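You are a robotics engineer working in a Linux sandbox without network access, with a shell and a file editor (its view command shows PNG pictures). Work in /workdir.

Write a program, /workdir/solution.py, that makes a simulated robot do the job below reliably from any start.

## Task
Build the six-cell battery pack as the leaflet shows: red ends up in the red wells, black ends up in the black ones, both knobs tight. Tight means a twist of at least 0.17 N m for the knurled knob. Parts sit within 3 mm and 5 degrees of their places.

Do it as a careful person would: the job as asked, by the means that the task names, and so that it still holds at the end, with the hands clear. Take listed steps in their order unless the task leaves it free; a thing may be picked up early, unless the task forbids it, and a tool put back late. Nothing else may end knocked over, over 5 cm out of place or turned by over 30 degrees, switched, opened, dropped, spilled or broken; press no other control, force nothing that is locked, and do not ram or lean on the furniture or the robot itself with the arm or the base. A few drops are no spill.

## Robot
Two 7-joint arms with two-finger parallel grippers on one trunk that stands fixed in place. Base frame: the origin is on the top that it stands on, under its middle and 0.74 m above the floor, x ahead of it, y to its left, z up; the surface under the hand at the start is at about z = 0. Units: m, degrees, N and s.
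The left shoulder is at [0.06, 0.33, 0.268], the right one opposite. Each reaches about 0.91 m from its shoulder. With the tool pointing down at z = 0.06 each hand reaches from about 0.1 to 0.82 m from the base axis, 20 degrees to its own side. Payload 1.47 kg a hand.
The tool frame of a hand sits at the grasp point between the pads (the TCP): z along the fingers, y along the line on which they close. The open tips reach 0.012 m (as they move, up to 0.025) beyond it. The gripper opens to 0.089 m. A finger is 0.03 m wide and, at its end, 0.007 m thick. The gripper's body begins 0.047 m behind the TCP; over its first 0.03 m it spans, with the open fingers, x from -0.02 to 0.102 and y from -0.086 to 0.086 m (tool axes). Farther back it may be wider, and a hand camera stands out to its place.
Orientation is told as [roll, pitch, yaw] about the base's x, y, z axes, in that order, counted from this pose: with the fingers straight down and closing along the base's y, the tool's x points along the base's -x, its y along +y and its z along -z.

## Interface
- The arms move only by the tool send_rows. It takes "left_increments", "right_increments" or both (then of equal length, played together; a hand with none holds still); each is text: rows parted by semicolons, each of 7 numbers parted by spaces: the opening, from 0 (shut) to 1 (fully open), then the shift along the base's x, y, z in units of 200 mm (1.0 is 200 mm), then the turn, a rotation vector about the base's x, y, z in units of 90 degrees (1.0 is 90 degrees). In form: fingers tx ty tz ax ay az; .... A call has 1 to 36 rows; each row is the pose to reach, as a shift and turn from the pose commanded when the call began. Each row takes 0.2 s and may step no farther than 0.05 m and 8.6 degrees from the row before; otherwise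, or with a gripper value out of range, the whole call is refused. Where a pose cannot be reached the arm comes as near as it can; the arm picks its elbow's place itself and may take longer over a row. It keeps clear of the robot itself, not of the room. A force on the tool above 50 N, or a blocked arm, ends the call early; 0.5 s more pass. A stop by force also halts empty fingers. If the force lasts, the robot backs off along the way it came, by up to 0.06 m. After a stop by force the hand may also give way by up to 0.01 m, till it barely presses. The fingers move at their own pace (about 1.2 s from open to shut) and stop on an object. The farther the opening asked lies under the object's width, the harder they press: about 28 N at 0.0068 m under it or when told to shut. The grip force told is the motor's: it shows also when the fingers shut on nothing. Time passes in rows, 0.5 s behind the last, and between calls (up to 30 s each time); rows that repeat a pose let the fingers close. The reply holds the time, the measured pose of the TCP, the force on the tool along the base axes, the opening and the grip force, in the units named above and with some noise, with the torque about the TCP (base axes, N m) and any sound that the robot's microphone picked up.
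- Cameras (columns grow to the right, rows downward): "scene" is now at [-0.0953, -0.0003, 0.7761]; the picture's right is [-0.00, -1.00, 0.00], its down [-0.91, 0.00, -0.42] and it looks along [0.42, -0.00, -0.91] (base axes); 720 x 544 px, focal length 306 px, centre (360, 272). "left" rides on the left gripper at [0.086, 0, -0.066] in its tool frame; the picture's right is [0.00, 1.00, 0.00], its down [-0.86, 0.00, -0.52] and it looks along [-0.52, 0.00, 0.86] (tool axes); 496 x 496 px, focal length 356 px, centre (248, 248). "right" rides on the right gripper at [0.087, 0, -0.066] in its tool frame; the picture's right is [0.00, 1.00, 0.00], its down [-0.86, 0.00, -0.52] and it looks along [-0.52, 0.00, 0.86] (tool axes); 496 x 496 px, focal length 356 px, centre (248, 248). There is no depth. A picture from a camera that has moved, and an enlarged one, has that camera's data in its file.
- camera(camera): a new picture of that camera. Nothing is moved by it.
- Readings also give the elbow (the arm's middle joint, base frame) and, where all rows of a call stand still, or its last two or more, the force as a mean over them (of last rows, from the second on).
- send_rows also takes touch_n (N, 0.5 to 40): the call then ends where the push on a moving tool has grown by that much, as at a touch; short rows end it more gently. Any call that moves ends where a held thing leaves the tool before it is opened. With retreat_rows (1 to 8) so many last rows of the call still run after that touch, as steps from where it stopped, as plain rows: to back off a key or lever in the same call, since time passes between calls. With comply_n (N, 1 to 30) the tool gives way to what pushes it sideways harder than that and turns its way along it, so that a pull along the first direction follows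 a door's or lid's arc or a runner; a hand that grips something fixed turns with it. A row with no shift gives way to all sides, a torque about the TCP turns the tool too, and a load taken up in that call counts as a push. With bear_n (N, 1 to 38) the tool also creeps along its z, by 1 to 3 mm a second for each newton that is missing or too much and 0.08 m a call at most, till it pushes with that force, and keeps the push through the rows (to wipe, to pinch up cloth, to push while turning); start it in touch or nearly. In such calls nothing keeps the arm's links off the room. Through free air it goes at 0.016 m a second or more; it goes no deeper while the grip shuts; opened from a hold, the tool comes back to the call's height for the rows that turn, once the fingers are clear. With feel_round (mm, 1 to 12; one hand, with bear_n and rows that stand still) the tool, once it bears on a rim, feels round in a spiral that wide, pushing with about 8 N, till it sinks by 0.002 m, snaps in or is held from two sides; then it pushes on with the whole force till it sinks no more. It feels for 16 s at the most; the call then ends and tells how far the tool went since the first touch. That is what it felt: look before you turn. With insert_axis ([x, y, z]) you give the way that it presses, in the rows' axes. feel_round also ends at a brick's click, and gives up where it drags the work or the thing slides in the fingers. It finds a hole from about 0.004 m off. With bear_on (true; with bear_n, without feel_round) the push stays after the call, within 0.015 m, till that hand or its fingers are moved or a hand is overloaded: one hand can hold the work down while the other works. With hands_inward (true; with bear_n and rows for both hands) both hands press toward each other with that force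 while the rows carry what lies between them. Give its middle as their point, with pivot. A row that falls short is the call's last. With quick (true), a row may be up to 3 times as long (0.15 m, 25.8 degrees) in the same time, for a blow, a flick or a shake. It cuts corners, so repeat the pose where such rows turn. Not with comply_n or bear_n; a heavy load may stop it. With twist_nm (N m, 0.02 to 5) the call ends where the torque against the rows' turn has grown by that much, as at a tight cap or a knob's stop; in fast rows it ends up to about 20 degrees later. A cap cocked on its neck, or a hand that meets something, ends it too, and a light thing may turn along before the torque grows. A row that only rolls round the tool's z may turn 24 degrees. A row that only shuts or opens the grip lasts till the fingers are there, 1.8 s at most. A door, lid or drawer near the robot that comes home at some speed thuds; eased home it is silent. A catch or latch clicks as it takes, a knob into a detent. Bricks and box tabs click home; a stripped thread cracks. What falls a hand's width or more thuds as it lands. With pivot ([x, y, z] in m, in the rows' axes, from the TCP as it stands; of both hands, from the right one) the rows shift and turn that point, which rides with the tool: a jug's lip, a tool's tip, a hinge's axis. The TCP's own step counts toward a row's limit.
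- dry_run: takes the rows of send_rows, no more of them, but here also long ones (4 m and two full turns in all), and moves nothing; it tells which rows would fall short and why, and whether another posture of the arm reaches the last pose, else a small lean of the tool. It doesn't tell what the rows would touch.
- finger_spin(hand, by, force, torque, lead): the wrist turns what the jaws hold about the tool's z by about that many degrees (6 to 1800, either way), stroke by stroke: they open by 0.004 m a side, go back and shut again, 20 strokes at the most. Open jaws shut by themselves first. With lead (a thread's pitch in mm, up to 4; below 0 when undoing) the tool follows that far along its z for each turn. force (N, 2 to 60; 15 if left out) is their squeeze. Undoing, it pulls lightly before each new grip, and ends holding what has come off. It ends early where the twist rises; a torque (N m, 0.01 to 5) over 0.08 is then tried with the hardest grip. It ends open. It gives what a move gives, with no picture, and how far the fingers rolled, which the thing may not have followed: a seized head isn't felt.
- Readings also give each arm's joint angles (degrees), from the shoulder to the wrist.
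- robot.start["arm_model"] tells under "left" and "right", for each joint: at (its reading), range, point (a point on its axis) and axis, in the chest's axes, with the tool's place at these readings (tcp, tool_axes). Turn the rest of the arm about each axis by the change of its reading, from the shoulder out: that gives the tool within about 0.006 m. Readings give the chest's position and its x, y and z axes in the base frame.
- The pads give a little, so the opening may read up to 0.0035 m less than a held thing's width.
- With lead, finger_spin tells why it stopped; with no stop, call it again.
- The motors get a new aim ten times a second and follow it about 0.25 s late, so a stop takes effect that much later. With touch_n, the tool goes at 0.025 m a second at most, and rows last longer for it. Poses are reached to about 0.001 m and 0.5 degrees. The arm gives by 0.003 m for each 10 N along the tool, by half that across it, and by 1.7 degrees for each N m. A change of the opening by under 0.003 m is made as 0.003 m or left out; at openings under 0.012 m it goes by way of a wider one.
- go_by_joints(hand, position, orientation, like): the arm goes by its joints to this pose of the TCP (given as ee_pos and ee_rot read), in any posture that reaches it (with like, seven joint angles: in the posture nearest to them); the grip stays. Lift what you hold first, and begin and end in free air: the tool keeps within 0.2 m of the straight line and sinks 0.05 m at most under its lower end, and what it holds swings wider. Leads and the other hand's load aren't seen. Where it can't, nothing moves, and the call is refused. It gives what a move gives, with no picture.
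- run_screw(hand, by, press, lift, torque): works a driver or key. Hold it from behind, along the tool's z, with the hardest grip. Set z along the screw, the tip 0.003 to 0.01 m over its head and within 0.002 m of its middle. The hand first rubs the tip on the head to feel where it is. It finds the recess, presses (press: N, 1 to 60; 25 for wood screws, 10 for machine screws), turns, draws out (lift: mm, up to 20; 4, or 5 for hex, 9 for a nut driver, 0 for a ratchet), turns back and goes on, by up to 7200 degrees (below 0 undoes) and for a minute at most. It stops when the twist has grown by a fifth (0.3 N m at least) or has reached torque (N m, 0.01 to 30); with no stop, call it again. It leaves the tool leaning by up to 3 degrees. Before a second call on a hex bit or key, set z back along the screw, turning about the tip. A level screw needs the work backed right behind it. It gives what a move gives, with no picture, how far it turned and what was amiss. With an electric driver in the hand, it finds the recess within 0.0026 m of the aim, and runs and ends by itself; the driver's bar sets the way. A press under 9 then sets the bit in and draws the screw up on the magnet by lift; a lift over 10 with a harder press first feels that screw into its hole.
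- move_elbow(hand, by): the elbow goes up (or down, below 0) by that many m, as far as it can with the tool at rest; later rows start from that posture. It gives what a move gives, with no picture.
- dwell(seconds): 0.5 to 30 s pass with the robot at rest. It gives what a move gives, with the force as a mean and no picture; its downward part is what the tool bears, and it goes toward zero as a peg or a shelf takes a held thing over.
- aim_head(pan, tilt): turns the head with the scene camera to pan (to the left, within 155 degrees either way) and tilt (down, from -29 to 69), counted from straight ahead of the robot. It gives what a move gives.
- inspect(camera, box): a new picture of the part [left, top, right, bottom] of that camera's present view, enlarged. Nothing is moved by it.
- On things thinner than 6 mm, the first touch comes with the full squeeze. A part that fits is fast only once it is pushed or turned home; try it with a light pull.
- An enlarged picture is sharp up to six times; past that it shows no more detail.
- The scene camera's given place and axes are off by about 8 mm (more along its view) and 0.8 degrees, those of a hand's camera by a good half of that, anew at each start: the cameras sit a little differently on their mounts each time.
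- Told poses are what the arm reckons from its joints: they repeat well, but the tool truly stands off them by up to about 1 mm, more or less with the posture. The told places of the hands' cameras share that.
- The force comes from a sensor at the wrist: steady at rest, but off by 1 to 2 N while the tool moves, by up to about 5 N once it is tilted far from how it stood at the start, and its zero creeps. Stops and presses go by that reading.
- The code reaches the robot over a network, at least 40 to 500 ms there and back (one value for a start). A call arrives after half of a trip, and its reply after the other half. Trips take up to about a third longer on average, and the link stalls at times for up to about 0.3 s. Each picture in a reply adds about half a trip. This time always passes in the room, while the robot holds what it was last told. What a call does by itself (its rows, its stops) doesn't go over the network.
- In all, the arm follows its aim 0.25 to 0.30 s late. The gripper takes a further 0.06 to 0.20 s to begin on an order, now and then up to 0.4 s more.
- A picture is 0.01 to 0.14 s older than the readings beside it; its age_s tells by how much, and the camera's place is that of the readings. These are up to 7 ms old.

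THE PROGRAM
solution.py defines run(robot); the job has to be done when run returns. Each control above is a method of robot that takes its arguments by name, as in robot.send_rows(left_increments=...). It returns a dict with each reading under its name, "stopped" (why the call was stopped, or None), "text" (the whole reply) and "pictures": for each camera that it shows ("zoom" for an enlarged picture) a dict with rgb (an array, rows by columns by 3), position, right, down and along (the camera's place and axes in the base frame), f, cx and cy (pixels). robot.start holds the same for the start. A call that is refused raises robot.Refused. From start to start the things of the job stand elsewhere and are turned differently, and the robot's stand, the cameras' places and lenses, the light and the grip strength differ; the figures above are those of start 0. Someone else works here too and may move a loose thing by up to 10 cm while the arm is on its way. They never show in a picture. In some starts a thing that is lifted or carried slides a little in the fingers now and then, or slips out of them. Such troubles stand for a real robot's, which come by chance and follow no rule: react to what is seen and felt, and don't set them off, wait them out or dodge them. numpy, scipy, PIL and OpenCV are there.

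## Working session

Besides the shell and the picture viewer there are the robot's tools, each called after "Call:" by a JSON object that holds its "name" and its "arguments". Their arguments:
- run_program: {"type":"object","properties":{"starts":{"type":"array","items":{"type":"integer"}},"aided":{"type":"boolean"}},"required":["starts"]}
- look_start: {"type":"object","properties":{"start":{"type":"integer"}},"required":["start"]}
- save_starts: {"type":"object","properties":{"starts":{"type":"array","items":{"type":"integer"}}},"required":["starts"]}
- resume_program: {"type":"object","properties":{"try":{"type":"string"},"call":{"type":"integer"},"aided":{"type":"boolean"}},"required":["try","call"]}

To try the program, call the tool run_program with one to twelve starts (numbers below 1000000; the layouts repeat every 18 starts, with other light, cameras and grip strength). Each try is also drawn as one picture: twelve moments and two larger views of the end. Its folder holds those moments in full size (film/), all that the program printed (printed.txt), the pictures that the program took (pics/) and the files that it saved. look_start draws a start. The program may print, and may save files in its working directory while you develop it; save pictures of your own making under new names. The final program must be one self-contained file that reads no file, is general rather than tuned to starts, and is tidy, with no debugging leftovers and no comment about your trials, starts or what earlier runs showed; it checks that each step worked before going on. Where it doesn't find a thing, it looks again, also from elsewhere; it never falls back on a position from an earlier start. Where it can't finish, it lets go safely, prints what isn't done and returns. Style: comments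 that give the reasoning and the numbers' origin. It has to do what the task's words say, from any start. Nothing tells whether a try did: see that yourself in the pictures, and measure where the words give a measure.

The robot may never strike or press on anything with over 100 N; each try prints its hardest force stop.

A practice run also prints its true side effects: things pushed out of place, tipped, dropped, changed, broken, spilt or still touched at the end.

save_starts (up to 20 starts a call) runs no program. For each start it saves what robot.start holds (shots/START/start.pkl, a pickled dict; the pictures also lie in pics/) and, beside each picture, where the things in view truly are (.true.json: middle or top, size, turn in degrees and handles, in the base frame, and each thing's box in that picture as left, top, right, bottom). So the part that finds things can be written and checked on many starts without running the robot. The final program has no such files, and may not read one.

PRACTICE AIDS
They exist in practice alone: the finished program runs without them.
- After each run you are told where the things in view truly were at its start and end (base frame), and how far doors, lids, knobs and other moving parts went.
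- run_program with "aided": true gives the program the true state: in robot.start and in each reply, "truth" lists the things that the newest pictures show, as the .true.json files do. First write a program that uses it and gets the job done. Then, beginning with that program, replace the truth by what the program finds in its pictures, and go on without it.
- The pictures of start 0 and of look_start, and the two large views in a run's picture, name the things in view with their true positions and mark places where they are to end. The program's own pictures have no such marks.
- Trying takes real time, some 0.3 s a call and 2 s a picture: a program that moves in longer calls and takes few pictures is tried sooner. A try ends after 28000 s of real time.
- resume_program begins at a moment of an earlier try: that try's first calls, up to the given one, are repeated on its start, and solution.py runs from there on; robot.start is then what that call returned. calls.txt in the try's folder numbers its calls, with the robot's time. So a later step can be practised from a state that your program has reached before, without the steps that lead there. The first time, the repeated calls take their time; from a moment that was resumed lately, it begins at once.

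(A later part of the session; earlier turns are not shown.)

Call:
{"name": "run_program", "arguments": {"starts": [100,111,112,113,114,115,116,117,118,119,120,121], "aided": false}}

```text
start 100: the program ran to its end; ended at 1925 s after 1121 calls; force stops 0; side effects: none; picture: runs/040_start100/film.png
truly, at the start (base frame, m): round cell middle [0.24, 0.316, 0.047], turned -133.0 degrees; round cell middle [0.269, 0.121, 0.047], turned 42.0 degrees; round cell middle [0.335, 0.165, 0.047], turned 10.0 degrees; round cell middle [0.405, 0.26, 0.047], turned 60.0 degrees; round cell middle [0.405, 0.2, 0.047], turned 110.0 degrees; round cell middle [0.38, 0.006, 0.047], turned -116.0 degrees; cell grid middle [0.405, -0.13, 0.019], turned -90.0 degrees; contact bridge middle [0.256, -0.017, 0.018], turned -48.0 degrees; contact bridge middle [0.212, -0.213, 0.011], turned 177.0 degrees; contact bridge middle [0.356, -0.253, 0.018], turned 80.0 degrees; pack cover middle [0.3, -0.13, 0.025], turned -90.0 degrees; knurled knob middle [0.223, 0.229, 0.014], turned -142.0 degrees; knurled knob middle [0.427, 0.313, 0.019], turned 76.0 degrees; cell carrier middle [0.32, 0.027, 0.063], turned -90.0 degrees; pack leaflet middle [0.598, 0.029, 0.133], turned -89.0 degrees; pack kit board middle [0.35, 0.02, 0.017], turned -90.0 degrees
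truly, at the end (base frame, m): round cell middle [0.307, -0.005, 0.051], turned 153.0 degrees; round cell middle [0.332, 0.045, 0.051], turned -107.0 degrees; round cell middle [0.307, 0.021, 0.051], turned -78.0 degrees; round cell middle [0.332, -0.004, 0.051], turned -41.0 degrees; round cell middle [0.307, 0.046, 0.051], turned 160.0 degrees; cell grid middle [0.319, 0.02, 0.083], turned -90.0 degrees; contact bridge middle [0.32, 0.045, 0.093], turned 90.0 degrees; contact bridge middle [0.4, 0.02, 0.023], turned -180.0 degrees; contact bridge middle [0.32, 0.019, 0.093], turned -90.0 degrees; pack cover middle [0.3, -0.13, 0.025], turned -90.0 degrees; knurled knob middle [0.222, 0.229, 0.014], turned -143.0 degrees; knurled knob middle [0.427, 0.313, 0.019], turned 76.0 degrees; pack kit board middle [0.35, 0.02, 0.017], turned -90.0 degrees; cell carrier middle [0.32, 0.027, 0.063], turned -90.0 degrees; pack leaflet middle [0.598, 0.029, 0.133], turned -89.0 degrees; blue plug middle [0.412, 0.698, 0.008], turned 180.0 degrees

start 111: the program ran to its end; ended at 1683 s after 845 calls; force stops 0; side effects: none; picture: runs/040_start111/film.png
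truly, at the start (base frame, m): round cell middle [0.399, 0.311, 0.047], turned -8.0 degrees; round cell middle [0.137, 0.232, 0.01], turned -94.0 degrees; round cell middle [0.285, 0.165, 0.047], turned 10.0 degrees; round cell middle [0.355, 0.26, 0.047], turned 60.0 degrees; round cell middle [0.355, 0.2, 0.047], turned 110.0 degrees; round cell middle [0.356, -0.035, 0.047], turned 13.0 degrees; cell grid middle [0.355, -0.13, 0.019], turned -90.0 degrees; contact bridge middle [0.19, -0.219, 0.018], turned -123.0 degrees; contact bridge middle [0.166, -0.114, 0.006], turned 1.0 degrees; contact bridge middle [0.179, -0.026, 0.016], turned 82.0 degrees; pack cover middle [0.25, -0.13, 0.025], turned -90.0 degrees; knurled knob middle [0.29, 0.119, 0.019], turned -122.0 degrees; knurled knob middle [0.212, 0.023, 0.019], turned 149.0 degrees; pack leaflet middle [0.538, 0.064, 0.133], turned -91.0 degrees; pack kit board middle [0.3, 0.02, 0.017], turned -90.0 degrees; cell carrier middle [0.27, 0.027, 0.063], turned -90.0 degrees
truly, at the end (base frame, m): round cell middle [0.258, 0.045, 0.051], turned 148.0 degrees; round cell middle [0.257, -0.005, 0.051], turned 77.0 degrees; round cell middle [0.258, 0.02, 0.051], turned -165.0 degrees; round cell middle [0.283, 0.045, 0.051], turned -126.0 degrees; round cell middle [0.282, -0.005, 0.051], turned -66.0 degrees; cell grid middle [0.27, 0.02, 0.083], turned -90.0 degrees; pack cover middle [0.27, 0.02, 0.104], turned -90.0 degrees; knurled knob middle [0.27, -0.028, 0.115], turned -92.0 degrees; knurled knob middle [0.27, 0.068, 0.115], turned -52.0 degrees; motor jig middle [0.28, -0.75, 0.043], turned -90.0 degrees; ball bearing middle [0.245, -0.61, 0.023], turned -90.0 degrees; blue plug middle [0.362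, 0.698, 0.008], turned 180.0 degrees; brass spacer middle [0.34, -0.61, 0.024], turned -90.0 degrees; axle collar middle [0.245, -0.895, 0.022], turned -90.0 degrees; stator parts board middle [0.3, -0.56, 0.017], turned -90.0 degrees; wound stator middle [0.331, -0.531, 0.025], turned -55.0 degrees

start 112: the program ran to its end; ended at 1595 s after 864 calls; force stops 0; side effects: none; picture: runs/040_start112/film.png
truly, at the start (base frame, m): round cell middle [0.195, 0.33, 0.01], turned 90.0 degrees; round cell middle [0.302, 0.326, 0.047], turned 30.0 degrees; round cell middle [0.335, 0.165, 0.047], turned 10.0 degrees; round cell middle [0.405, 0.26, 0.047], turned 60.0 degrees; round cell middle [0.405, 0.2, 0.047], turned 110.0 degrees; round cell middle [0.427, 0.105, 0.047], turned 84.0 degrees; cell grid middle [0.405, -0.13, 0.019], turned -90.0 degrees; contact bridge middle [0.277, -0.227, 0.018], turned 6.0 degrees; contact bridge middle [0.236, -0.006, 0.018], turned -87.0 degrees; contact bridge middle [0.334, -0.302, 0.011], turned -100.0 degrees; pack cover middle [0.3, -0.13, 0.025], turned -90.0 degrees; knurled knob middle [0.266, 0.156, 0.019], turned -98.0 degrees; knurled knob middle [0.336, 0.125, 0.019], turned 80.0 degrees; cell carrier middle [0.32, 0.027, 0.063], turned -90.0 degrees; pack kit board middle [0.35, 0.02, 0.017], turned -90.0 degrees; pack leaflet middle [0.611, -0.001, 0.133], turned -89.0 degrees
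truly, at the end (base frame, m): round cell middle [0.308, -0.004, 0.051], turned 29.0 degrees; round cell middle [0.308, 0.046, 0.051], turned 30.0 degrees; round cell middle [0.333, 0.046, 0.051], turned 40.0 degrees; round cell middle [0.332, -0.004, 0.051], turned 55.0 degrees; round cell middle [0.308, 0.021, 0.051], turned 104.0 degrees; round cell middle [0.332, 0.02, 0.051], turned 81.0 degrees; cell grid middle [0.321, 0.021, 0.083], turned -90.0 degrees; contact bridge middle [0.32, -0.005, 0.092], turned 90.0 degrees; pack cover middle [0.32, 0.021, 0.104], turned -90.0 degrees; knurled knob middle [0.321, 0.068, 0.115], turned 65.0 degrees; knurled knob middle [0.32, -0.028, 0.115], turned 133.0 degrees; motor jig middle [0.33, -0.75, 0.043], turned -90.0 degrees; ball bearing middle [0.295, -0.61, 0.023], turned -90.0 degrees; brass spacer middle [0.39, -0.61, 0.024], turned -90.0 degrees; blue plug middle [0.412, 0.698, 0.008], turned 180.0 degrees; stator parts board middle [0.35, -0.56, 0.017], turned -90.0 degrees

start 113: the program ran to its end; ended at 1461 s after 698 calls; force stops 0; side effects: none; picture: runs/040_start113/film.png
truly, at the start (base frame, m): round cell middle [0.29, 0.238, 0.047], turned -60.0 degrees; round cell middle [0.245, 0.094, 0.047], turned -174.0 degrees; round cell middle [0.335, 0.165, 0.047], turned 10.0 degrees; round cell middle [0.405, 0.26, 0.047], turned 60.0 degrees; round cell middle [0.405, 0.2, 0.047], turned 110.0 degrees; round cell middle [0.36, 0.117, 0.047], turned -34.0 degrees; cell grid middle [0.405, -0.13, 0.019], turned -90.0 degrees; contact bridge middle [0.317, -0.256, 0.018], turned 97.0 degrees; contact bridge middle [0.216, -0.155, 0.006], turned -180.0 degrees; contact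 bridge middle [0.441, -0.298, 0.015], turned 175.0 degrees; pack cover middle [0.3, -0.13, 0.025], turned -90.0 degrees; knurled knob middle [0.243, -0.017, 0.019], turned -52.0 degrees; knurled knob middle [0.264, 0.054, 0.019], turned -95.0 degrees; pack leaflet middle [0.609, 0.041, 0.133], turned -92.0 degrees; cell carrier middle [0.32, 0.027, 0.063], turned -90.0 degrees; pack kit board middle [0.35, 0.02, 0.017], turned -90.0 degrees
truly, at the end (base frame, m): round cell middle [0.308, 0.045, 0.051], turned 63.0 degrees; round cell middle [0.307, -0.005, 0.051], turned 71.0 degrees; round cell middle [0.332, 0.045, 0.051], turned -141.0 degrees; round cell middle [0.307, 0.02, 0.051], turned -91.0 degrees; round cell middle [0.332, -0.005, 0.051], turned -26.0 degrees; round cell middle [0.332, 0.02, 0.051], turned -124.0 degrees; cell grid middle [0.32, 0.02, 0.083], turned -90.0 degrees; pack cover middle [0.32, 0.02, 0.104], turned -90.0 degrees; knurled knob middle [0.32, -0.028, 0.115], turned 2.0 degrees; knurled knob middle [0.32, 0.068, 0.115], turned 133.0 degrees; motor jig middle [0.33, -0.75, 0.043], turned -90.0 degrees; ball bearing middle [0.295, -0.61, 0.023], turned -90.0 degrees; brass spacer middle [0.39, -0.61, 0.024], turned -90.0 degrees; blue plug middle [0.412, 0.698, 0.008], turned -180.0 degrees; stator parts board middle [0.35, -0.56, 0.017], turned -90.0 degrees; ball bearing middle [0.295, -0.505, 0.023], turned -90.0 degrees

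start 114: the program ran to its end; ended at 1505 s after 800 calls; force stops 0; side effects: none; picture: runs/040_start114/film.png
truly, at the start (base frame, m): round cell middle [0.292, 0.145, 0.047], turned -10.0 degrees; round cell middle [0.421, 0.366, 0.01], turned -2.0 degrees; round cell middle [0.335, 0.165, 0.047], turned 10.0 degrees; round cell middle [0.405, 0.26, 0.047], turned 60.0 degrees; round cell middle [0.405, 0.2, 0.047], turned 110.0 degrees; round cell middle [0.379, 0.112, 0.047], turned 118.0 degrees; cell grid middle [0.405, -0.13, 0.019], turned -90.0 degrees; contact bridge middle [0.226, -0.254, 0.016], turned -125.0 degrees; contact bridge middle [0.33, -0.28, 0.018], turned -163.0 degrees; contact bridge middle [0.391, -0.258, 0.018], turned 47.0 degrees; pack cover middle [0.3, -0.13, 0.025], turned -90.0 degrees; knurled knob middle [0.24, 0.297, 0.019], turned -47.0 degrees; knurled knob middle [0.304, 0.291, 0.019], turned 67.0 degrees; pack leaflet middle [0.586, 0.001, 0.133], turned -90.0 degrees; cell carrier middle [0.32, 0.027, 0.063], turned -90.0 degrees; pack kit board middle [0.35, 0.02, 0.017], turned -90.0 degrees
truly, at the end (base frame, m): round cell middle [0.307, 0.045, 0.051], turned -137.0 degrees; round cell middle [0.307, -0.004, 0.051], turned 147.0 degrees; round cell middle [0.333, 0.045, 0.051], turned -99.0 degrees; round cell middle [0.332, -0.005, 0.051], turned -46.0 degrees; round cell middle [0.307, 0.02, 0.051], turned -13.0 degrees; round cell middle [0.332, 0.021, 0.051], turned 43.0 degrees; cell grid middle [0.32, 0.021, 0.083], turned -90.0 degrees; pack cover middle [0.32, 0.02, 0.104], turned -89.0 degrees; knurled knob middle [0.32, -0.028, 0.115], turned 142.0 degrees; knurled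 knob middle [0.319, 0.068, 0.115], turned 99.0 degrees; motor jig middle [0.33, -0.75, 0.043], turned -90.0 degrees; ball bearing middle [0.295, -0.61, 0.023], turned -90.0 degrees; brass spacer middle [0.39, -0.61, 0.024], turned -90.0 degrees; blue plug middle [0.412, 0.698, 0.008], turned 180.0 degrees; stator parts board middle [0.35, -0.56, 0.017], turned -90.0 degrees; ball bearing middle [0.295, -0.505, 0.023], turned -90.0 degrees

start 115: the program ran to its end; ended at 1920 s after 915 calls; force stops 0; side effects: none; picture: runs/040_start115/film.png
truly, at the start (base frame, m): round cell middle [0.256, 0.181, 0.047], turned 35.0 degrees; round cell middle [0.189, 0.315, 0.01], turned 0.0 degrees; round cell middle [0.285, 0.115, 0.047], turned 10.0 degrees; round cell middle [0.355, 0.21, 0.047], turned 60.0 degrees; round cell middle [0.355, 0.15, 0.047], turned 110.0 degrees; round cell middle [0.377, -0.01, 0.047], turned 138.0 degrees; cell grid middle [0.38, -0.182, 0.019], turned -85.0 degrees; contact bridge middle [0.165, -0.16, 0.011], turned -6.0 degrees; contact bridge middle [0.239, -0.297, 0.018], turned -39.0 degrees; contact bridge middle [0.393, -0.304, 0.018], turned -19.0 degrees; pack cover middle [0.25, -0.18, 0.025], turned -90.0 degrees; knurled knob middle [0.14, 0.232, 0.007], turned -110.0 degrees; knurled knob middle [0.247, 0.102, 0.019], turned 6.0 degrees; pack leaflet middle [0.553, 0.006, 0.133], turned -93.0 degrees; cell carrier middle [0.27, -0.023, 0.063], turned -90.0 degrees; pack kit board middle [0.3, -0.03, 0.017], turned -90.0 degrees
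truly, at the end (base frame, m): round cell middle [0.257, -0.005, 0.051], turned 171.0 degrees; round cell middle [0.258, -0.055, 0.051], turned 111.0 degrees; round cell middle [0.257, -0.03, 0.051], turned -151.0 degrees; round cell middle [0.282, -0.005, 0.051], turned -92.0 degrees; round cell middle [0.282, -0.055, 0.051], turned -27.0 degrees; cell grid middle [0.27, -0.03, 0.083], turned -90.0 degrees; contact bridge middle [0.27, -0.055, 0.092], turned -90.0 degrees; pack cover middle [0.27, -0.03, 0.104], turned -90.0 degrees; knurled knob middle [0.27, -0.078, 0.115], turned -82.0 degrees; knurled knob middle [0.269, 0.018, 0.115], turned -56.0 degrees; ball bearing middle [0.245, -0.66, 0.023], turned -90.0 degrees; brass spacer middle [0.34, -0.66, 0.024], turned -90.0 degrees; motor jig middle [0.28, -0.8, 0.043], turned -90.0 degrees; stator parts board middle [0.3, -0.61, 0.017], turned -90.0 degrees; wound stator middle [0.331, -0.581, 0.025], turned -55.0 degrees; ball bearing middle [0.245, -0.555, 0.023], turned -90.0 degrees

start 116: the program ran to its end; ended at 1357 s after 674 calls; force stops 0; side effects: none; picture: runs/040_start116/film.png
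truly, at the start (base frame, m): round cell middle [0.295, 0.116, 0.047], turned 162.0 degrees; round cell middle [0.238, 0.18, 0.047], turned -41.0 degrees; round cell middle [0.335, 0.165, 0.047], turned 10.0 degrees; round cell middle [0.405, 0.26, 0.047], turned 60.0 degrees; round cell middle [0.405, 0.2, 0.047], turned 110.0 degrees; round cell middle [0.386, -0.015, 0.047], turned 151.0 degrees; cell grid middle [0.391, -0.116, 0.019], turned -118.0 degrees; contact bridge middle [0.219, -0.275, 0.014], turned 65.0 degrees; contact bridge middle [0.348, -0.223, 0.018], turned 13.0 degrees; contact bridge middle [0.416, -0.285, 0.018], turned 172.0 degrees; pack cover middle [0.3, -0.13, 0.025], turned -90.0 degrees; knurled knob middle [0.363, 0.301, 0.019], turned -11.0 degrees; knurled knob middle [0.232, 0.1, 0.019], turned 42.0 degrees; pack leaflet middle [0.603, 0.002, 0.133], turned -86.0 degrees; cell carrier middle [0.32, 0.027, 0.063], turned -90.0 degrees; pack kit board middle [0.35, 0.02, 0.017], turned -90.0 degrees
truly, at the end (base frame, m): round cell middle [0.333, 0.021, 0.051], turned 118.0 degrees; round cell middle [0.307, -0.004, 0.051], turned 153.0 degrees; round cell middle [0.332, -0.004, 0.051], turned -144.0 degrees; round cell middle [0.333, 0.046, 0.051], turned -89.0 degrees; round cell middle [0.308, 0.021, 0.051], turned -40.0 degrees; round cell middle [0.308, 0.046, 0.051], turned 77.0 degrees; cell grid middle [0.32, 0.021, 0.083], turned -91.0 degrees; pack cover middle [0.32, 0.021, 0.104], turned -90.0 degrees; knurled knob middle [0.32, -0.028, 0.115], turned 106.0 degrees; knurled knob middle [0.321, 0.068, 0.115], turned -19.0 degrees; motor jig middle [0.33, -0.75, 0.043], turned -90.0 degrees; ball bearing middle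 [0.295, -0.61, 0.023], turned -90.0 degrees; brass spacer middle [0.39, -0.61, 0.024], turned -90.0 degrees; blue plug middle [0.412, 0.698, 0.008], turned -180.0 degrees; stator parts board middle [0.35, -0.56, 0.017], turned -90.0 degrees; ball bearing middle [0.295, -0.505, 0.023], turned -90.0 degrees

start 117: the program ran to its end; ended at 1404 s after 711 calls; force stops 0; side effects: none; picture: runs/040_start117/film.png
truly, at the start (base frame, m): round cell middle [0.448, 0.292, 0.047], turned 144.0 degrees; round cell middle [0.255, 0.096, 0.047], turned 55.0 degrees; round cell middle [0.335, 0.165, 0.047], turned 10.0 degrees; round cell middle [0.405, 0.26, 0.047], turned 60.0 degrees; round cell middle [0.405, 0.2, 0.047], turned 110.0 degrees; round cell middle [0.446, 0.02, 0.047], turned 40.0 degrees; cell grid middle [0.405, -0.13, 0.019], turned -90.0 degrees; contact bridge middle [0.278, -0.295, 0.016], turned -5.0 degrees; contact bridge middle [0.328, -0.237, 0.018], turned -31.0 degrees; contact bridge middle [0.451, -0.304, 0.011], turned 75.0 degrees; pack cover middle [0.3, -0.13, 0.025], turned -90.0 degrees; knurled knob middle [0.347, 0.125, 0.019], turned 162.0 degrees; knurled knob middle [0.222, -0.043, 0.013], turned -159.0 degrees; pack leaflet middle [0.598, 0.013, 0.133], turned -91.0 degrees; cell carrier middle [0.32, 0.027, 0.063], turned -90.0 degrees; pack kit board middle [0.35, 0.02, 0.017], turned -90.0 degrees
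truly, at the end (base frame, m): round cell middle [0.332, 0.02, 0.051], turned 44.0 degrees; round cell middle [0.308, 0.045, 0.051], turned -89.0 degrees; round cell middle [0.308, 0.02, 0.051], turned -142.0 degrees; round cell middle [0.332, -0.005, 0.051], turned -94.0 degrees; round cell middle [0.332, 0.045, 0.051], turned -27.0 degrees; round cell middle [0.307, -0.005, 0.051], turned 23.0 degrees; cell grid middle [0.32, 0.02, 0.083], turned -91.0 degrees; pack cover middle [0.32, 0.02, 0.104], turned -90.0 degrees; knurled knob middle [0.32, 0.068, 0.115], turned 67.0 degrees; knurled knob middle [0.32, -0.028, 0.115], turned -93.0 degrees; motor jig middle [0.33, -0.75, 0.043], turned -90.0 degrees; ball bearing middle [0.295, -0.61, 0.023], turned -90.0 degrees; brass spacer middle [0.39, -0.61, 0.024], turned -90.0 degrees; blue plug middle [0.412, 0.698, 0.008], turned -180.0 degrees; stator parts board middle [0.35, -0.56, 0.017], turned -90.0 degrees; ball bearing middle [0.295, -0.505, 0.023], turned -90.0 degrees

start 118: the program ran to its end; ended at 1657 s after 871 calls; force stops 0; side effects: none; picture: runs/040_start118/film.png
truly, at the start (base frame, m): round cell middle [0.24, 0.316, 0.047], turned -133.0 degrees; round cell middle [0.269, 0.121, 0.047], turned 42.0 degrees; round cell middle [0.335, 0.165, 0.047], turned 10.0 degrees; round cell middle [0.405, 0.26, 0.047], turned 60.0 degrees; round cell middle [0.405, 0.2, 0.047], turned 110.0 degrees; round cell middle [0.38, 0.006, 0.047], turned -116.0 degrees; cell grid middle [0.405, -0.13, 0.019], turned -90.0 degrees; contact bridge middle [0.256, -0.017, 0.018], turned -47.0 degrees; contact bridge middle [0.212, -0.212, 0.011], turned 177.0 degrees; contact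 bridge middle [0.356, -0.253, 0.018], turned 81.0 degrees; pack cover middle [0.3, -0.13, 0.025], turned -90.0 degrees; knurled knob middle [0.222, 0.229, 0.014], turned -142.0 degrees; knurled knob middle [0.427, 0.313, 0.019], turned 76.0 degrees; cell carrier middle [0.32, 0.027, 0.063], turned -90.0 degrees; pack leaflet middle [0.598, 0.029, 0.133], turned -89.0 degrees; pack kit board middle [0.35, 0.02, 0.017], turned -90.0 degrees
truly, at the end (base frame, m): round cell middle [0.307, -0.005, 0.051], turned -7.0 degrees; round cell middle [0.307, 0.021, 0.051], turned 13.0 degrees; round cell middle [0.332, 0.046, 0.051], turned 46.0 degrees; round cell middle [0.332, -0.004, 0.051], turned 102.0 degrees; round cell middle [0.307, 0.046, 0.051], turned 160.0 degrees; cell grid middle [0.319, 0.021, 0.083], turned -90.0 degrees; pack cover middle [0.32, 0.021, 0.104], turned -90.0 degrees; knurled knob middle [0.32, 0.068, 0.115], turned -69.0 degrees; knurled knob middle [0.32, -0.028, 0.115], turned -138.0 degrees; motor jig middle [0.33, -0.75, 0.043], turned -90.0 degrees; ball bearing middle [0.295, -0.61, 0.023], turned -90.0 degrees; brass spacer middle [0.39, -0.61, 0.024], turned -90.0 degrees; blue plug middle [0.412, 0.698, 0.008], turned -180.0 degrees; stator parts board middle [0.35, -0.56, 0.017], turned -90.0 degrees; ball bearing middle [0.295, -0.505, 0.023], turned -90.0 degrees; wound stator middle [0.381, -0.531, 0.025], turned -55.0 degrees

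start 119: the program ran to its end; ended at 2363 s after 1066 calls; force stops 0; side effects: none; picture: runs/040_start119/film.png
truly, at the start (base frame, m): round cell middle [0.206, 0.372, 0.011], turned 38.0 degrees; round cell middle [0.242, 0.032, 0.047], turned 111.0 degrees; round cell middle [0.335, 0.165, 0.047], turned 10.0 degrees; round cell middle [0.405, 0.26, 0.047], turned 60.0 degrees; round cell middle [0.405, 0.2, 0.047], turned 110.0 degrees; round cell middle [0.421, 0.036, 0.047], turned 79.0 degrees; cell grid middle [0.42, -0.157, 0.019], turned 94.0 degrees; contact bridge middle [0.225, -0.139, 0.016], turned -113.0 degrees; contact bridge middle [0.33, -0.229, 0.018], turned 16.0 degrees; contact bridge middle [0.378, -0.282, 0.018], turned 4.0 degrees; pack cover middle [0.3, -0.13, 0.025], turned -90.0 degrees; knurled knob middle [0.316, 0.116, 0.019], turned -103.0 degrees; knurled knob middle [0.222, 0.242, 0.013], turned 111.0 degrees; cell carrier middle [0.32, 0.027, 0.063], turned -90.0 degrees; pack kit board middle [0.35, 0.02, 0.017], turned -90.0 degrees; pack leaflet middle [0.608, 0.009, 0.133], turned -88.0 degrees
truly, at the end (base frame, m): round cell middle [0.307, 0.02, 0.051], turned 37.0 degrees; round cell middle [0.307, -0.005, 0.051], turned 17.0 degrees; round cell middle [0.332, 0.045, 0.051], turned 138.0 degrees; round cell middle [0.307, 0.045, 0.051], turned 12.0 degrees; cell grid middle [0.32, 0.02, 0.083], turned 91.0 degrees; pack cover middle [0.32, 0.02, 0.104], turned -90.0 degrees; knurled knob middle [0.319, 0.068, 0.115], turned -148.0 degrees; knurled knob middle [0.32, -0.028, 0.115], turned 116.0 degrees; motor jig middle [0.33, -0.75, 0.043], turned -90.0 degrees; ball bearing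 middle [0.295, -0.61, 0.023], turned -90.0 degrees; brass spacer middle [0.39, -0.61, 0.024], turned -90.0 degrees; blue plug middle [0.412, 0.698, 0.008], turned -180.0 degrees; stator parts board middle [0.35, -0.56, 0.017], turned -90.0 degrees; ball bearing middle [0.295, -0.505, 0.023], turned -90.0 degrees; wound stator middle [0.381, -0.531, 0.025], turned -55.0 degrees; rotor parts board middle [0.35, -0.94, 0.017], turned -90.0 degrees

start 120: the program ran to its end; ended at 1661 s after 773 calls; force stops 0; side effects: none; picture: runs/040_start120/film.png
truly, at the start (base frame, m): round cell middle [0.241, 0.025, 0.047], turned -102.0 degrees; round cell middle [0.194, 0.107, 0.01], turned -93.0 degrees; round cell middle [0.335, 0.115, 0.047], turned 10.0 degrees; round cell middle [0.405, 0.21, 0.047], turned 60.0 degrees; round cell middle [0.405, 0.15, 0.047], turned 110.0 degrees; round cell middle [0.439, -0.204, 0.047], turned 27.0 degrees; cell grid middle [0.414, -0.017, 0.019], turned 96.0 degrees; contact bridge middle [0.265, -0.355, 0.011], turned 96.0 degrees; contact bridge middle [0.385, -0.321, 0.018], turned 118.0 degrees; contact bridge middle [0.419, -0.261, 0.018], turned -8.0 degrees; pack cover middle [0.3, -0.18, 0.025], turned -90.0 degrees; knurled knob middle [0.279, 0.091, 0.019], turned -115.0 degrees; knurled knob middle [0.265, 0.187, 0.019], turned -74.0 degrees; pack leaflet middle [0.598, 0.044, 0.133], turned -87.0 degrees; cell carrier middle [0.32, -0.023, 0.063], turned -90.0 degrees; pack kit board middle [0.35, -0.03, 0.017], turned -90.0 degrees
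truly, at the end (base frame, m): round cell middle [0.308, -0.055, 0.051], turned -50.0 degrees; round cell middle [0.333, -0.005, 0.051], turned 51.0 degrees; round cell middle [0.308, -0.03, 0.051], turned -163.0 degrees; round cell middle [0.308, -0.005, 0.051], turned 20.0 degrees; cell grid middle [0.321, -0.03, 0.083], turned 89.0 degrees; pack cover middle [0.321, -0.03, 0.104], turned -91.0 degrees; knurled knob middle [0.32, -0.078, 0.115], turned 20.0 degrees; knurled knob middle [0.32, 0.018, 0.115], turned 74.0 degrees; ball bearing middle [0.295, -0.66, 0.023], turned -90.0 degrees; yellow plug middle [0.332, 0.72, 0.006], turned -180.0 degrees; motor jig middle [0.33, -0.8, 0.043], turned -90.0 degrees; brass spacer middle [0.39, -0.66, 0.024], turned -90.0 degrees; stator parts board middle [0.35, -0.61, 0.017], turned -90.0 degrees; ball bearing middle [0.295, -0.555, 0.023], turned -90.0 degrees; blue plug middle [0.412, 0.648, 0.008], turned -180.0 degrees; wound stator middle [0.381, -0.581, 0.025], turned -55.0 degrees

start 121: the program ran to its end; ended at 1473 s after 645 calls; force stops 0; side effects: none; picture: runs/040_start121/film.png
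truly, at the start (base frame, m): round cell middle [0.257, 0.252, 0.047], turned -49.0 degrees; round cell middle [0.241, -0.128, 0.047], turned -74.0 degrees; round cell middle [0.335, 0.115, 0.047], turned 10.0 degrees; round cell middle [0.405, 0.21, 0.047], turned 60.0 degrees; round cell middle [0.405, 0.15, 0.047], turned 110.0 degrees; round cell middle [0.369, -0.241, 0.047], turned 0.0 degrees; cell grid middle [0.412, -0.128, 0.019], turned -59.0 degrees; contact bridge middle [0.272, -0.325, 0.018], turned -58.0 degrees; contact bridge middle [0.247, 0.015, 0.018], turned 15.0 degrees; contact bridge middle [0.437, -0.284, 0.018], turned -21.0 degrees; pack cover middle [0.3, -0.18, 0.025], turned -90.0 degrees; knurled knob middle [0.265, 0.205, 0.019], turned -90.0 degrees; knurled knob middle [0.303, 0.288, 0.013], turned 109.0 degrees; cell carrier middle [0.32, -0.024, 0.063], turned -90.0 degrees; pack kit board middle [0.35, -0.03, 0.017], turned -90.0 degrees; pack leaflet middle [0.612, -0.093, 0.133], turned -88.0 degrees
truly, at the end (base frame, m): round cell middle [0.308, -0.055, 0.051], turned -7.0 degrees; round cell middle [0.307, -0.029, 0.051], turned -118.0 degrees; round cell middle [0.332, -0.055, 0.051], turned -80.0 degrees; round cell middle [0.332, -0.004, 0.051], turned 8.0 degrees; round cell middle [0.307, -0.004, 0.051], turned 17.0 degrees; cell grid middle [0.32, -0.03, 0.083], turned 90.0 degrees; pack cover middle [0.32, -0.029, 0.104], turned -90.0 degrees; knurled knob middle [0.32, 0.018, 0.115], turned -159.0 degrees; knurled knob middle [0.32, -0.078, 0.115], turned -23.0 degrees; ball bearing middle [0.295, -0.66, 0.023], turned -90.0 degrees; yellow plug middle [0.332, 0.72, 0.006], turned 180.0 degrees; motor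 jig middle [0.33, -0.8, 0.043], turned -90.0 degrees; brass spacer middle [0.39, -0.66, 0.024], turned -90.0 degrees; stator parts board middle [0.35, -0.61, 0.017], turned -90.0 degrees; ball bearing middle [0.295, -0.555, 0.023], turned -90.0 degrees; blue plug middle [0.412, 0.648, 0.008], turned 180.0 degrees
```

```bash
cd /workdir; grep -nE "DONE|examined|DIRECT|STAGE|review|TROUBLE|PRINT|dry " runs/040_start100/log.txt | cut -c1-210 | awk -F: '$1>500' | head -42; echo; for r in runs/040_start1[12]*; do echo "== $r"; grep -E "TROUBLE|CRASH|ABORT|GAVE|nudged" $r/log.txt | cut -c1-130; done
```

```text
526: 687.9 DONE bridge 1 (-25.7 -0.3 53.9|y-0.2 t0.3)
540: 712.2 examined bridge (356.7 -252.9 18.5|y80.5 t0.0) 0.95 was (355.7 -253.8 18.0|y80.0 t0.0)
541: 712.2 DIRECT bridge r c4.5 w47 gap6 at[ 4.  0. 24.] lean+0/+0 yaw-99 -> (320 20 t0) lean+0/+0 yaw89
572: 750.0 DONE bridge 2 (-0.2 -0.2 55.5|y0.0 t1.1)
580: 760.2 examined bridge (212.7 -212.4 10.5|y-58.1 t90.0) 0.82 was (212.0 -213.1 10.7|y174.5 t90.0)
585: 771.6     .482 dry left hand would fall short: row 16, 17, 18, 19, 20, 21, 22, 23, 24, 25, 26, 27, 28 (row 16: the arm would meet the other arm; short by 0.003 m and 4.0 degrees; another posture of the arm
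586: 771.6 STAGE bridge l c8.6 w47 gap6 at[ 8.  0. 20.] lean+0/+0 yaw-2 -> (400 19 t89) lean+0/+0 yaw0
641: 865.6 examined bridge (400.0 20.1 23.1|y-30.9 t90.0) 0.77 was (400.2 19.9 22.9|y-10.4 t90.2)
651: 884.5 STAGE bridge r c12.4 w47 gap6 at[-8.  0. 25.] lean+0/+0 yaw179 -> (339 -239 t24) lean+66/+0 yaw120
660: 899.6 TROUBLE the bridge has moved
689: 941.9 examined bridge (400.2 20.1 23.0|y45.1 t90.0) 0.77 was (400.2 19.4 22.6|y-11.5 t90.0)
699: 961.0 STAGE bridge r c12.5 w47 gap6 at[-8.  0. 25.] lean+0/+0 yaw179 -> (339 -239 t24) lean+66/+0 yaw120
708: 974.8 TROUBLE the bridge has moved
737:1016.9 examined bridge (399.9 19.5 22.5|y-74.2 t90.0) 0.71 was (400.2 19.5 22.6|y-2.3 t90.0)
747:1036.1 STAGE bridge r c12.5 w47 gap6 at[-8.  0. 25.] lean+0/+0 yaw179 -> (339 -239 t24) lean+66/+0 yaw120
756:1050.0 TROUBLE the bridge has moved
785:1092.7 examined bridge (399.7 19.6 22.7|y-173.7 t90.0) 0.73 was (400.2 19.5 22.6|y-7.5 t90.0)
795:1112.1 STAGE bridge r c12.5 w47 gap6 at[-8.  0. 25.] lean+0/+0 yaw179 -> (339 -239 t24) lean+65/+0 yaw120
804:1125.7 TROUBLE the bridge has moved
831:1166.2 examined bridge (399.9 19.8 22.8|y151.7 t90.0) 0.73 was (400.3 19.5 22.5|y4.4 t90.0)
841:1185.7 STAGE bridge r c12.5 w47 gap6 at[-8.  0. 25.] lean+0/+0 yaw179 -> (339 -239 t24) lean+65/+0 yaw120
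850:1199.7 TROUBLE the bridge has moved
878:1241.8 examined bridge (399.8 19.7 22.6|y91.9 t90.0) 0.72 was (400.2 19.5 22.6|y-1.1 t90.0)
884:1253.7 STAGE bridge r c12.5 w47 gap6 at[-8.  0. 25.] lean+0/+0 yaw179 -> (339 -239 t24) lean+65/+0 yaw120
893:1267.7 TROUBLE the bridge has moved
914:1296.2 examined bridge (399.6 19.7 22.4|y-137.9 t90.0) 0.73 was (400.2 19.5 22.6|y6.5 t90.0)
920:1308.4 STAGE bridge r c12.5 w47 gap6 at[-8.  0. 25.] lean+0/+0 yaw179 -> (339 -239 t24) lean+65/+0 yaw120
929:1322.0 TROUBLE the bridge has moved
950:1350.8 examined bridge (399.9 19.5 22.4|y-28.6 t90.0) 0.74 was (400.2 19.5 22.6|y-6.1 t90.0)
956:1363.1 STAGE bridge r c12.5 w47 gap6 at[-8.  0. 25.] lean+0/+0 yaw179 -> (339 -239 t24) lean+66/+0 yaw120
965:1376.8 TROUBLE the bridge has moved
992:1418.3 examined bridge (400.0 19.8 22.6|y59.8 t90.0) 0.73 was (400.2 19.5 22.5|y2.8 t90.0)
1002:1437.5 STAGE bridge r c12.5 w47 gap6 at[-8.  0. 25.] lean+0/+0 yaw179 -> (339 -239 t24) lean+66/+0 yaw120
1012:1452.9 TROUBLE the bridge has moved
1042:1498.8 examined bridge (400.0 19.9 23.0|y171.4 t90.0) 0.76 was (400.2 19.5 22.6|y1.9 t90.0)
1052:1518.6 STAGE bridge r c12.4 w47 gap6 at[-8.  0. 25.] lean+0/+0 yaw179 -> (339 -239 t24) lean+65/+0 yaw120
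1061:1532.3 TROUBLE the bridge has moved
1090:1578.7 examined bridge (400.2 20.0 23.3|y-152.6 t90.0) 0.74 was (400.2 19.4 22.6|y-26.6 t90.0)
1100:1599.2 STAGE bridge r c12.4 w47 gap6 at[-8.  0. 25.] lean+0/+0 yaw179 -> (339 -239 t24) lean+65/+0 yaw120
1109:1613.9 TROUBLE the bridge has moved
1138:1658.9 examined bridge (400.2 20.2 23.2|y-171.1 t90.0) 0.77 was (400.2 19.4 22.6|y-12.0 t90.0)
1148:1679.3 STAGE bridge r c12.4 w47 gap6 at[-8.  0. 25.] lean+0/+0 yaw179 -> (339 -239 t24) lean+65/+0 yaw120

== runs/040_start111
== runs/040_start112
 646.4 TROUBLE the bridge has moved
 695.8 TROUBLE the bridge has moved
== runs/040_start113
 586.1 TROUBLE the bridge has moved
== runs/040_start114
 849.2 TROUBLE the left arm was stopped on its way: stopped in row 4 (left hand): the held thing left the tool; the commanded pose
 901.9 TROUBLE the right arm did not get freely to a pose
1152.0 TROUBLE the right arm did not get freely to a pose
== runs/040_start115
 317.5 TROUBLE the right arm was stopped: stopped in row 5 (right hand): the held thing left the tool; the commanded pose is now t
 422.9 TROUBLE the left arm was stopped on its way: stopped in row 8 (left hand): the held thing left the tool; the commanded pose
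 820.0 nudged [-28.   0.   0.] [0.8 0.6 0.8]
 965.9 TROUBLE the left arm did not get freely to a pose
== runs/040_start116
== runs/040_start117
== runs/040_start118
1339.6 TROUBLE the knob has moved
== runs/040_start119
 974.0 TROUBLE the right arm was stopped on its way: stopped in row 6 (right hand): the held thing left the tool; the commanded po
1248.6 nudged [-14.   24.2   0. ] [-0.9  0.3  0.2]
== runs/040_start120
== runs/040_start121
```

```bash
cd /workdir; sed -n 628,662p runs/040_start100/log.txt | grep -E "view|confirm|examined|STAGE|TROUBLE" | cut -c1-200; sed -n 655,660p runs/040_start100/log.txt | cut -c1-200; cat dev/show.py; cat src/60_find.py
```

```text
 846.5     .523 view right
 865.6     .534 view right
 865.6 examined bridge (400.0 20.1 23.1|y-30.9 t90.0) 0.77 was (400.2 19.9 22.9|y-10.4 t90.2)
 884.5 STAGE bridge r c12.4 w47 gap6 at[-8.  0. 25.] lean+0/+0 yaw179 -> (339 -239 t24) lean+66/+0 yaw120
 899.6     .552 view right
 899.6 confirm d[0. 0. 0.] r[0. 0. 0.] 0.00
 899.6 TROUBLE the bridge has moved
 894.9     .549 r send_rows x8  (389.1 -2.0 120.4|y173.0 t179.3) op 58.8 g 0 F [-1.4  0.3  0.1] M [ -2. -22.   0.] q [  12    9   33  127   -6   46 -124] e0.55 
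 896.7     .550 r send_rows x2  (391.3 20.8 116.0|y-179.9 t179.7) op 58.8 g 0 F [-1.   0.4 -0.4] M [ -6. -15.  -1.] q [  14   13   34  123   -9   46 -127] e0.54 
 899.6     .551 r send_rows x3 {'touch_n': 5} (391.9 19.8 67.6|y180.0 t179.8) op 58.8 g 0 F [-0.6  0.4 -0.3] M [-6. -9.  0.] q [  16   19   31  125  -15   40 -122] e0.53 
 899.6     .552 view right
 899.6 confirm d[0. 0. 0.] r[0. 0. 0.] 0.00
 899.6 TROUBLE the bridge has moved
from util import *
run=sys.argv[1]; ns=[int(i) for i in sys.argv[2].split(',')]
mont([loadview(run,n).rgb.astype(np.uint8) for n in ns],'/tmp/v.png',int(sys.argv[3]) if len(sys.argv)>3 else 3,ns,int(sys.argv[4]) if len(sys.argv)>4 else None)
# ---------------------------------------------------------------- finding the parts

SURE = 0.5   # a true part scores 0.6 or more, a wrong guess under 0.4
THERE = 0.3  # at a known pose: glare or a like background may hide half of the edges, but bare wood scores under 0.15


def fill(mask, uv, value=1):
    cv2.fillConvexPoly(mask, cv2.convexHull(np.round(uv * 8).astype(np.int32)), value, shift=3)


def painted(shape, T, view, scale, corner, size):
    """The shape as the view would show it: each pixel holds its piece's number plus one."""
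    eye, out = apply(inv(T), view.eye), np.zeros(size[::-1], np.uint8)
    # The pieces are stacked along the part's z, so that gives the order in which they hide each other.
    for k in sorted(range(len(shape)), key=lambda k: shape[k].middle[2] * np.sign(eye[2])):
        piece = shape[k]
        if piece.facing is None or (eye - piece.middle) @ piece.facing > 0:
            fill(out, (view.project(apply(T, piece.points)) + 0.5) * scale - 0.5 - corner, k + 1)
    return out


class Sighting:
    """A view's evidence for each colour: 1 where it shows, below 0 where not, 0 where a known thing explains it."""

    def __init__(self, view, world, but=None):
        self.view = view
        self.evidence = {tint: np.where(mask, 1, -0.7).astype(np.float32) for tint, mask in view.paints().items()}
        for piece, T, _ in view.fingers:
            self.explain(piece.points, T, self.evidence)
        self.explain(CARRIER[2].points, world.carrier, ["gold"])
        self.explain(CARRIER[1].points, world.carrier, ["red", "dark"])
        for part in world.built + world.loose:
            if part is not but:
                self.account(part)

    def explain(self, points, T, tints):
        world = apply(T, points)
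        if ((world - self.view.eye) @ self.view.pose[:3, 2]).min() > 0.01:
            mask = np.zeros(self.view.size[::-1], np.uint8)
            fill(mask, self.view.project(world))
            width = 2 * int(1.5 * self.view.per_mm(world.mean(0))) + 3
            mask = cv2.dilate(mask, np.ones((width, width), np.uint8)) > 0
            for tint in tints:
                self.evidence[tint][mask] = 0

    def account(self, part):
        self.explain(part.kind.points, part.pose, {p.tint for p in part.kind.shape} & set(self.evidence))

    def matcher(self, kind, near, slack):
        """A function that slides a stance's picture about the point: it gives the best line of sight and its merit."""
        view = self.view
        tints = sorted({piece.tint for piece in kind.shape} & set(self.evidence))
        per_mm = view.per_mm(near)
        scale = min(1.0, 44 * MM / kind.size / per_mm)
        half, play = (int(np.ceil(v / MM * per_mm * scale)) + 2 for v in (0.62 * kind.size, slack))
        middle = np.round((view.project(near) + 0.5) * scale - 0.5)
        small = [cv2.resize(self.evidence[t], None, fx=scale, fy=scale, interpolation=cv2.INTER_AREA) for t in tints]
        shift = np.column_stack([np.eye(2), half + play - middle])
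        window = cv2.warpAffine(np.dstack(small), shift, (2 * (half + play) + 1,) * 2)
        # Marks that are only shades (holes, bare metal) say nothing about colour.
        table = np.array([[0] * len(tints)] + [[t == p.tint and (p.facing is None or t != "dark") for t in tints]
                                               for p in kind.shape], np.float32)

        def match(R):
            stamp = table[painted(kind.shape, pose(R, near), view, scale, middle - half, (2 * half + 1,) * 2)]
            _, merit, _, at = cv2.minMaxLoc(cv2.matchTemplate(window, stamp, cv2.TM_CCORR))
            return unit(view.ray(view.project(near) + (np.array(at) - play) / scale)), merit / (per_mm * scale) ** 2

        return match

    def agreement(self, kind, T):
        """How much of the part's main body (mm^2) has its colour, and how much of it should show."""
        view, main = self.view, kind.shape[0]
        rows, columns = np.nonzero(painted(kind.shape, T, view, 1, 0, view.size) == 1)
        stride = len(rows) // 500 + 1
        rows, columns = rows[::stride], columns[::stride]
        rays = view.ray(np.column_stack([columns, rows]))
        depth = main.crossing(apply(inv(T), view.eye), rays @ T[:3, :3], 0.5 * MM)[0]
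        evidence = self.evidence[main.tint][rows, columns][view.sees(view.eye + rays * depth[:, None])]
        return np.array([(evidence > 0).sum(), (evidence != 0).sum()]) * stride / view.per_mm(T[:3, 3]) ** 2


def guesses(kind, sightings, near, slack, world, floor):
    """The likeliest poses of a part near the point, going by its colours alone, each with its merit."""
    eyes = [sighting.view.eye for sighting in sightings]
    matchers = [sighting.matcher(kind, near, slack) for sighting in sightings]

    def guess(R):
        rays, merits = zip(*(match(R) for match in matchers))
        # Lines of sight are good to about 1 mm; the height at which the part would rest, to about 6 mm.
        across = [np.eye(3) - np.outer(ray, ray) for ray in rays]
        H, g = sum(across) + np.diag([0, 0, 1 / 36]), sum(A @ eye for A, eye in zip(across, eyes))
        p = np.linalg.solve(H, g + Z * (BOARD + kind.depth(R)) / 36)
        p = np.linalg.solve(H, g + Z * ((floor or world.floor(kind.foot(pose(R, p)))) + kind.depth(R)) / 36)
        miss = sum(np.linalg.norm(A @ (p - eye)) for A, eye in zip(across, eyes))
        # One view cannot tell a lean from its mirror image; in doubt, a part lies level.
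        return sum(merits) * (1.08 if is_level(R) else 1) / (1 + (miss / (12 * MM)) ** 2), pose(R, p)

    def refined(best):
        """Between two stances a leaning plate's end moves 15 mm, too far for the edges to draw it in."""
        for step, axis in itertools.product((8, 4, 4, 2), np.eye(3)):
            best = max([best] + [guess(turn(axis, by) @ best[1][:3, :3]) for by in (step, -step)], key=lambda g: g[0])
        return best

    def five_best(stances):
        return sorted(map(guess, stances), key=lambda g: -g[0])[:5]

    # In a single view, any strip of shadow passes for a leaning plate seen edge-on.
    found = five_best(kind.stances) + [refined(g) for g in five_best(kind.leans if len(sightings) > 1 else [])]
    return [(merit, T) for merit, T in found if merit > max(40, 0.8 * max(merit for merit, _ in found))]


def identify(kind, sightings, near, slack, world, but=None, floor=None):
    """The part of that kind near the point, by its likeliest poses fitted to the edges; None if there is none."""
    views, best = [sighting.view for sighting in sightings], None
    starts = guesses(kind, sightings, near, slack, world, floor)
    if but:
        starts.append((max([merit for merit, _ in starts], default=40), but.pose))
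    for view in views:
        view.blockers = world.blockers(but, near)
    for merit, T in starts:
        firm = (0.01, 0.01, 0.003, 6, 6, 15) if len(views) == 1 else (0.01, 0.01, 0.01, 20, 20, 20)
        T, score = fit(kind.shape, T, views, (4, 3, 2, 1.5, 1), firm, 3 if len(views) == 1 else 6)
        coloured, shown = np.sum([sighting.agreement(kind, T) for sighting in sightings], 0)
        score *= min(1, coloured / max(0.65 * shown, 1))
        # Better a guess that explains much of the picture than one that fits a corner of it.
        worth = score * np.sqrt(coloured * merit)
        if coloured > 60 and (best is None or worth > best[0]):
            best = (worth, Part(kind, T, score))
    DEV.guess(kind, near, best and best[1])  # DEV
    if best is None or best[1].score < SURE:
        return None
    return grounded(laid_flat(face_up(best[1], views), views), views, world)


def face_up(part, views):
    """Tells a knob's two faces apart: only its underside has a dark hole, 5 mm wide."""
    if part.kind is KNOB:
        view, side = max(itertools.product(views, (1, -1)),
                         key=lambda o: o[1] * unit(o[0].eye - part.middle) @ part.pose[:3, 2])
        circles = (lathe([(r, 6.5 * side) for r in radii]) * MM for radii in ((0.6, 1.3), (3.9, 4.4, 9)))
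        middle, face = (view.colours(view.project(apply(part.pose, points))).sum(1) for points in circles)
        DEV.hole(np.median(middle) / np.median(face))  # DEV
        if (np.median(middle) < 0.7 * np.median(face)) == (side > 0):
            part.pose = part.pose @ pose(turn(X, 180))
    return part


def laid_flat(part, views):
    """A part that seems nearly level most likely is level: fit it again, knowing that."""
    level = pose(squared(part.pose[:3, :3]), part.middle)
    lean = apart(level, part.pose)[1]
    if lean < 15 and (abs(level[2, 2]) > 0.9 or not part.kind.round):
        T, score = fit(part.kind.shape, level, views, (1.5, 1), (0.01, 0.01, 0.002, 1e-3, 1e-3, 10))
        if score > part.score - (15 - lean) / 120:
            part.pose, part.score = T, max(score, part.score)
    return part


def grounded(part, views, world):
    """Seen from afar, heights err by a few millimetres: a part that nearly rests on the table or the board does."""
    gap = part.middle[2] - part.kind.depth(part.pose[:3, :3]) - world.floor(part.kind.foot(part.pose))
    error = gap - np.clip(gap, -0.5 * MM, 0.5 * MM)  # that much may be the arm's own error, which it repeats
    if error and -5 * MM < gap < 3 * MM and not world.over_pack(part.middle):
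        firm = (0.01, 0.01, 0.01 * MM, 1e-3, 1e-3, 10)
        part.pose = fit(part.kind.shape, shifted(part.pose, -error * Z), views, (3, 1.5, 1), firm)[0]
    return part


def spot(kind, view, world, span):
    """Adds the parts of that kind, not yet known, that the view shows within `span` to either side of the carrier."""
    sighting = Sighting(view, world)
    per_mm = view.per_mm(view.on_level(view.size / 2, BOARD))
    evidence = sighting.evidence[kind.shape[0].tint]
    untried = np.ones(evidence.shape, bool)
    width = 2 * int((1 if kind.plate else 1.5) * per_mm) + 1
    least = (700 if kind.plate else 70) * per_mm ** 2
    while sum(part.kind is kind for part in world.built) < kind.count:
        mask = cv2.morphologyEx(((evidence > 0) & untried).astype(np.uint8), cv2.MORPH_OPEN,
                                np.ones((width, width), np.uint8))
        _, labels, stats, middles = cv2.connectedComponentsWithStats(mask)
        whole = (stats[:, :2] > 2).all(1) & (stats[:, :2] + stats[:, 2:4] < view.size - 2).all(1)
        blobs = [k for k in np.argsort(-stats[:, 4]) if k and whole[k] and stats[k, 4] > least
                 and view.ray(middles[k])[2] < -0.3 and world.within(view.on_level(middles[k], 0.05), span)]
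        if not blobs:
            break
        k = blobs[0]
        slack = min(0.06, 0.3 * stats[k, 2:4].max() / per_mm * MM + 0.2 * kind.size)
        floors = [None] + [world.top] * world.over_pack(view.on_level(middles[k], world.top + 0.01))
        found = [identify(kind, [sighting], view.on_level(middles[k], (floor or 0) + 0.025), slack, world, floor=floor)
                 for floor in floors]
        found = [part for part in found if part and world.is_new(part, span)
                 and all(np.linalg.norm(part.middle - place) > 15 * MM for place in world.missing[kind])]
        if found:
            world.loose.append(max(found, key=lambda part: part.score))
            sighting.account(world.loose[-1])
        else:
            untried[labels == k] = False
    # The kit holds only so many of each: the poorest fits beyond that number are something else.
    spare = len(world.all(kind)) - kind.count
    for part in sorted((p for p in world.loose if p.kind is kind), key=lambda p: p.score)[:max(spare, 0)]:
        world.loose.remove(part)


def seek(kind, sightings, place, world):
    """A part not yet known, within 0.12 m of the place; it is tried wherever the views agree on its colours."""
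    step = 6 * MM
    points = np.moveaxis(np.mgrid[-0.12:0.12:step, -0.12:0.12:step, step:0.13:step], 0, -1) + place * [1, 1, 0]
    votes = np.zeros((len(sightings), *points.shape[:3]))
    for vote, sighting in zip(votes, sightings):
        evidence = np.max([sighting.evidence[p.tint] for p in kind.shape if p.tint in (kind.shape[0].tint, "teal")], 0)
        uv = np.round(sighting.view.project(points)).astype(int)
        inside = sighting.view.inside(uv)
        vote[inside] = evidence[uv[inside][:, 1], uv[inside][:, 0]]
    density = gaussian_filter(1.0 * (votes.min(0) >= 0) * (votes.sum(0) > 1), kind.size / 6 / step, mode="constant")
    found = []
    while len(found) < 6 and density.max() > 0.01:
        near = points.reshape(-1, 3)[density.argmax()]
        density[np.linalg.norm(points - near, axis=-1) < kind.size / 3] = 0
        found.append(identify(kind, sightings, near, 0.01 + kind.size / 6, world))
    found = [part for part in found if part and world.is_new(part, 0.5)]
    return max(found, key=lambda part: part.score, default=None)
```

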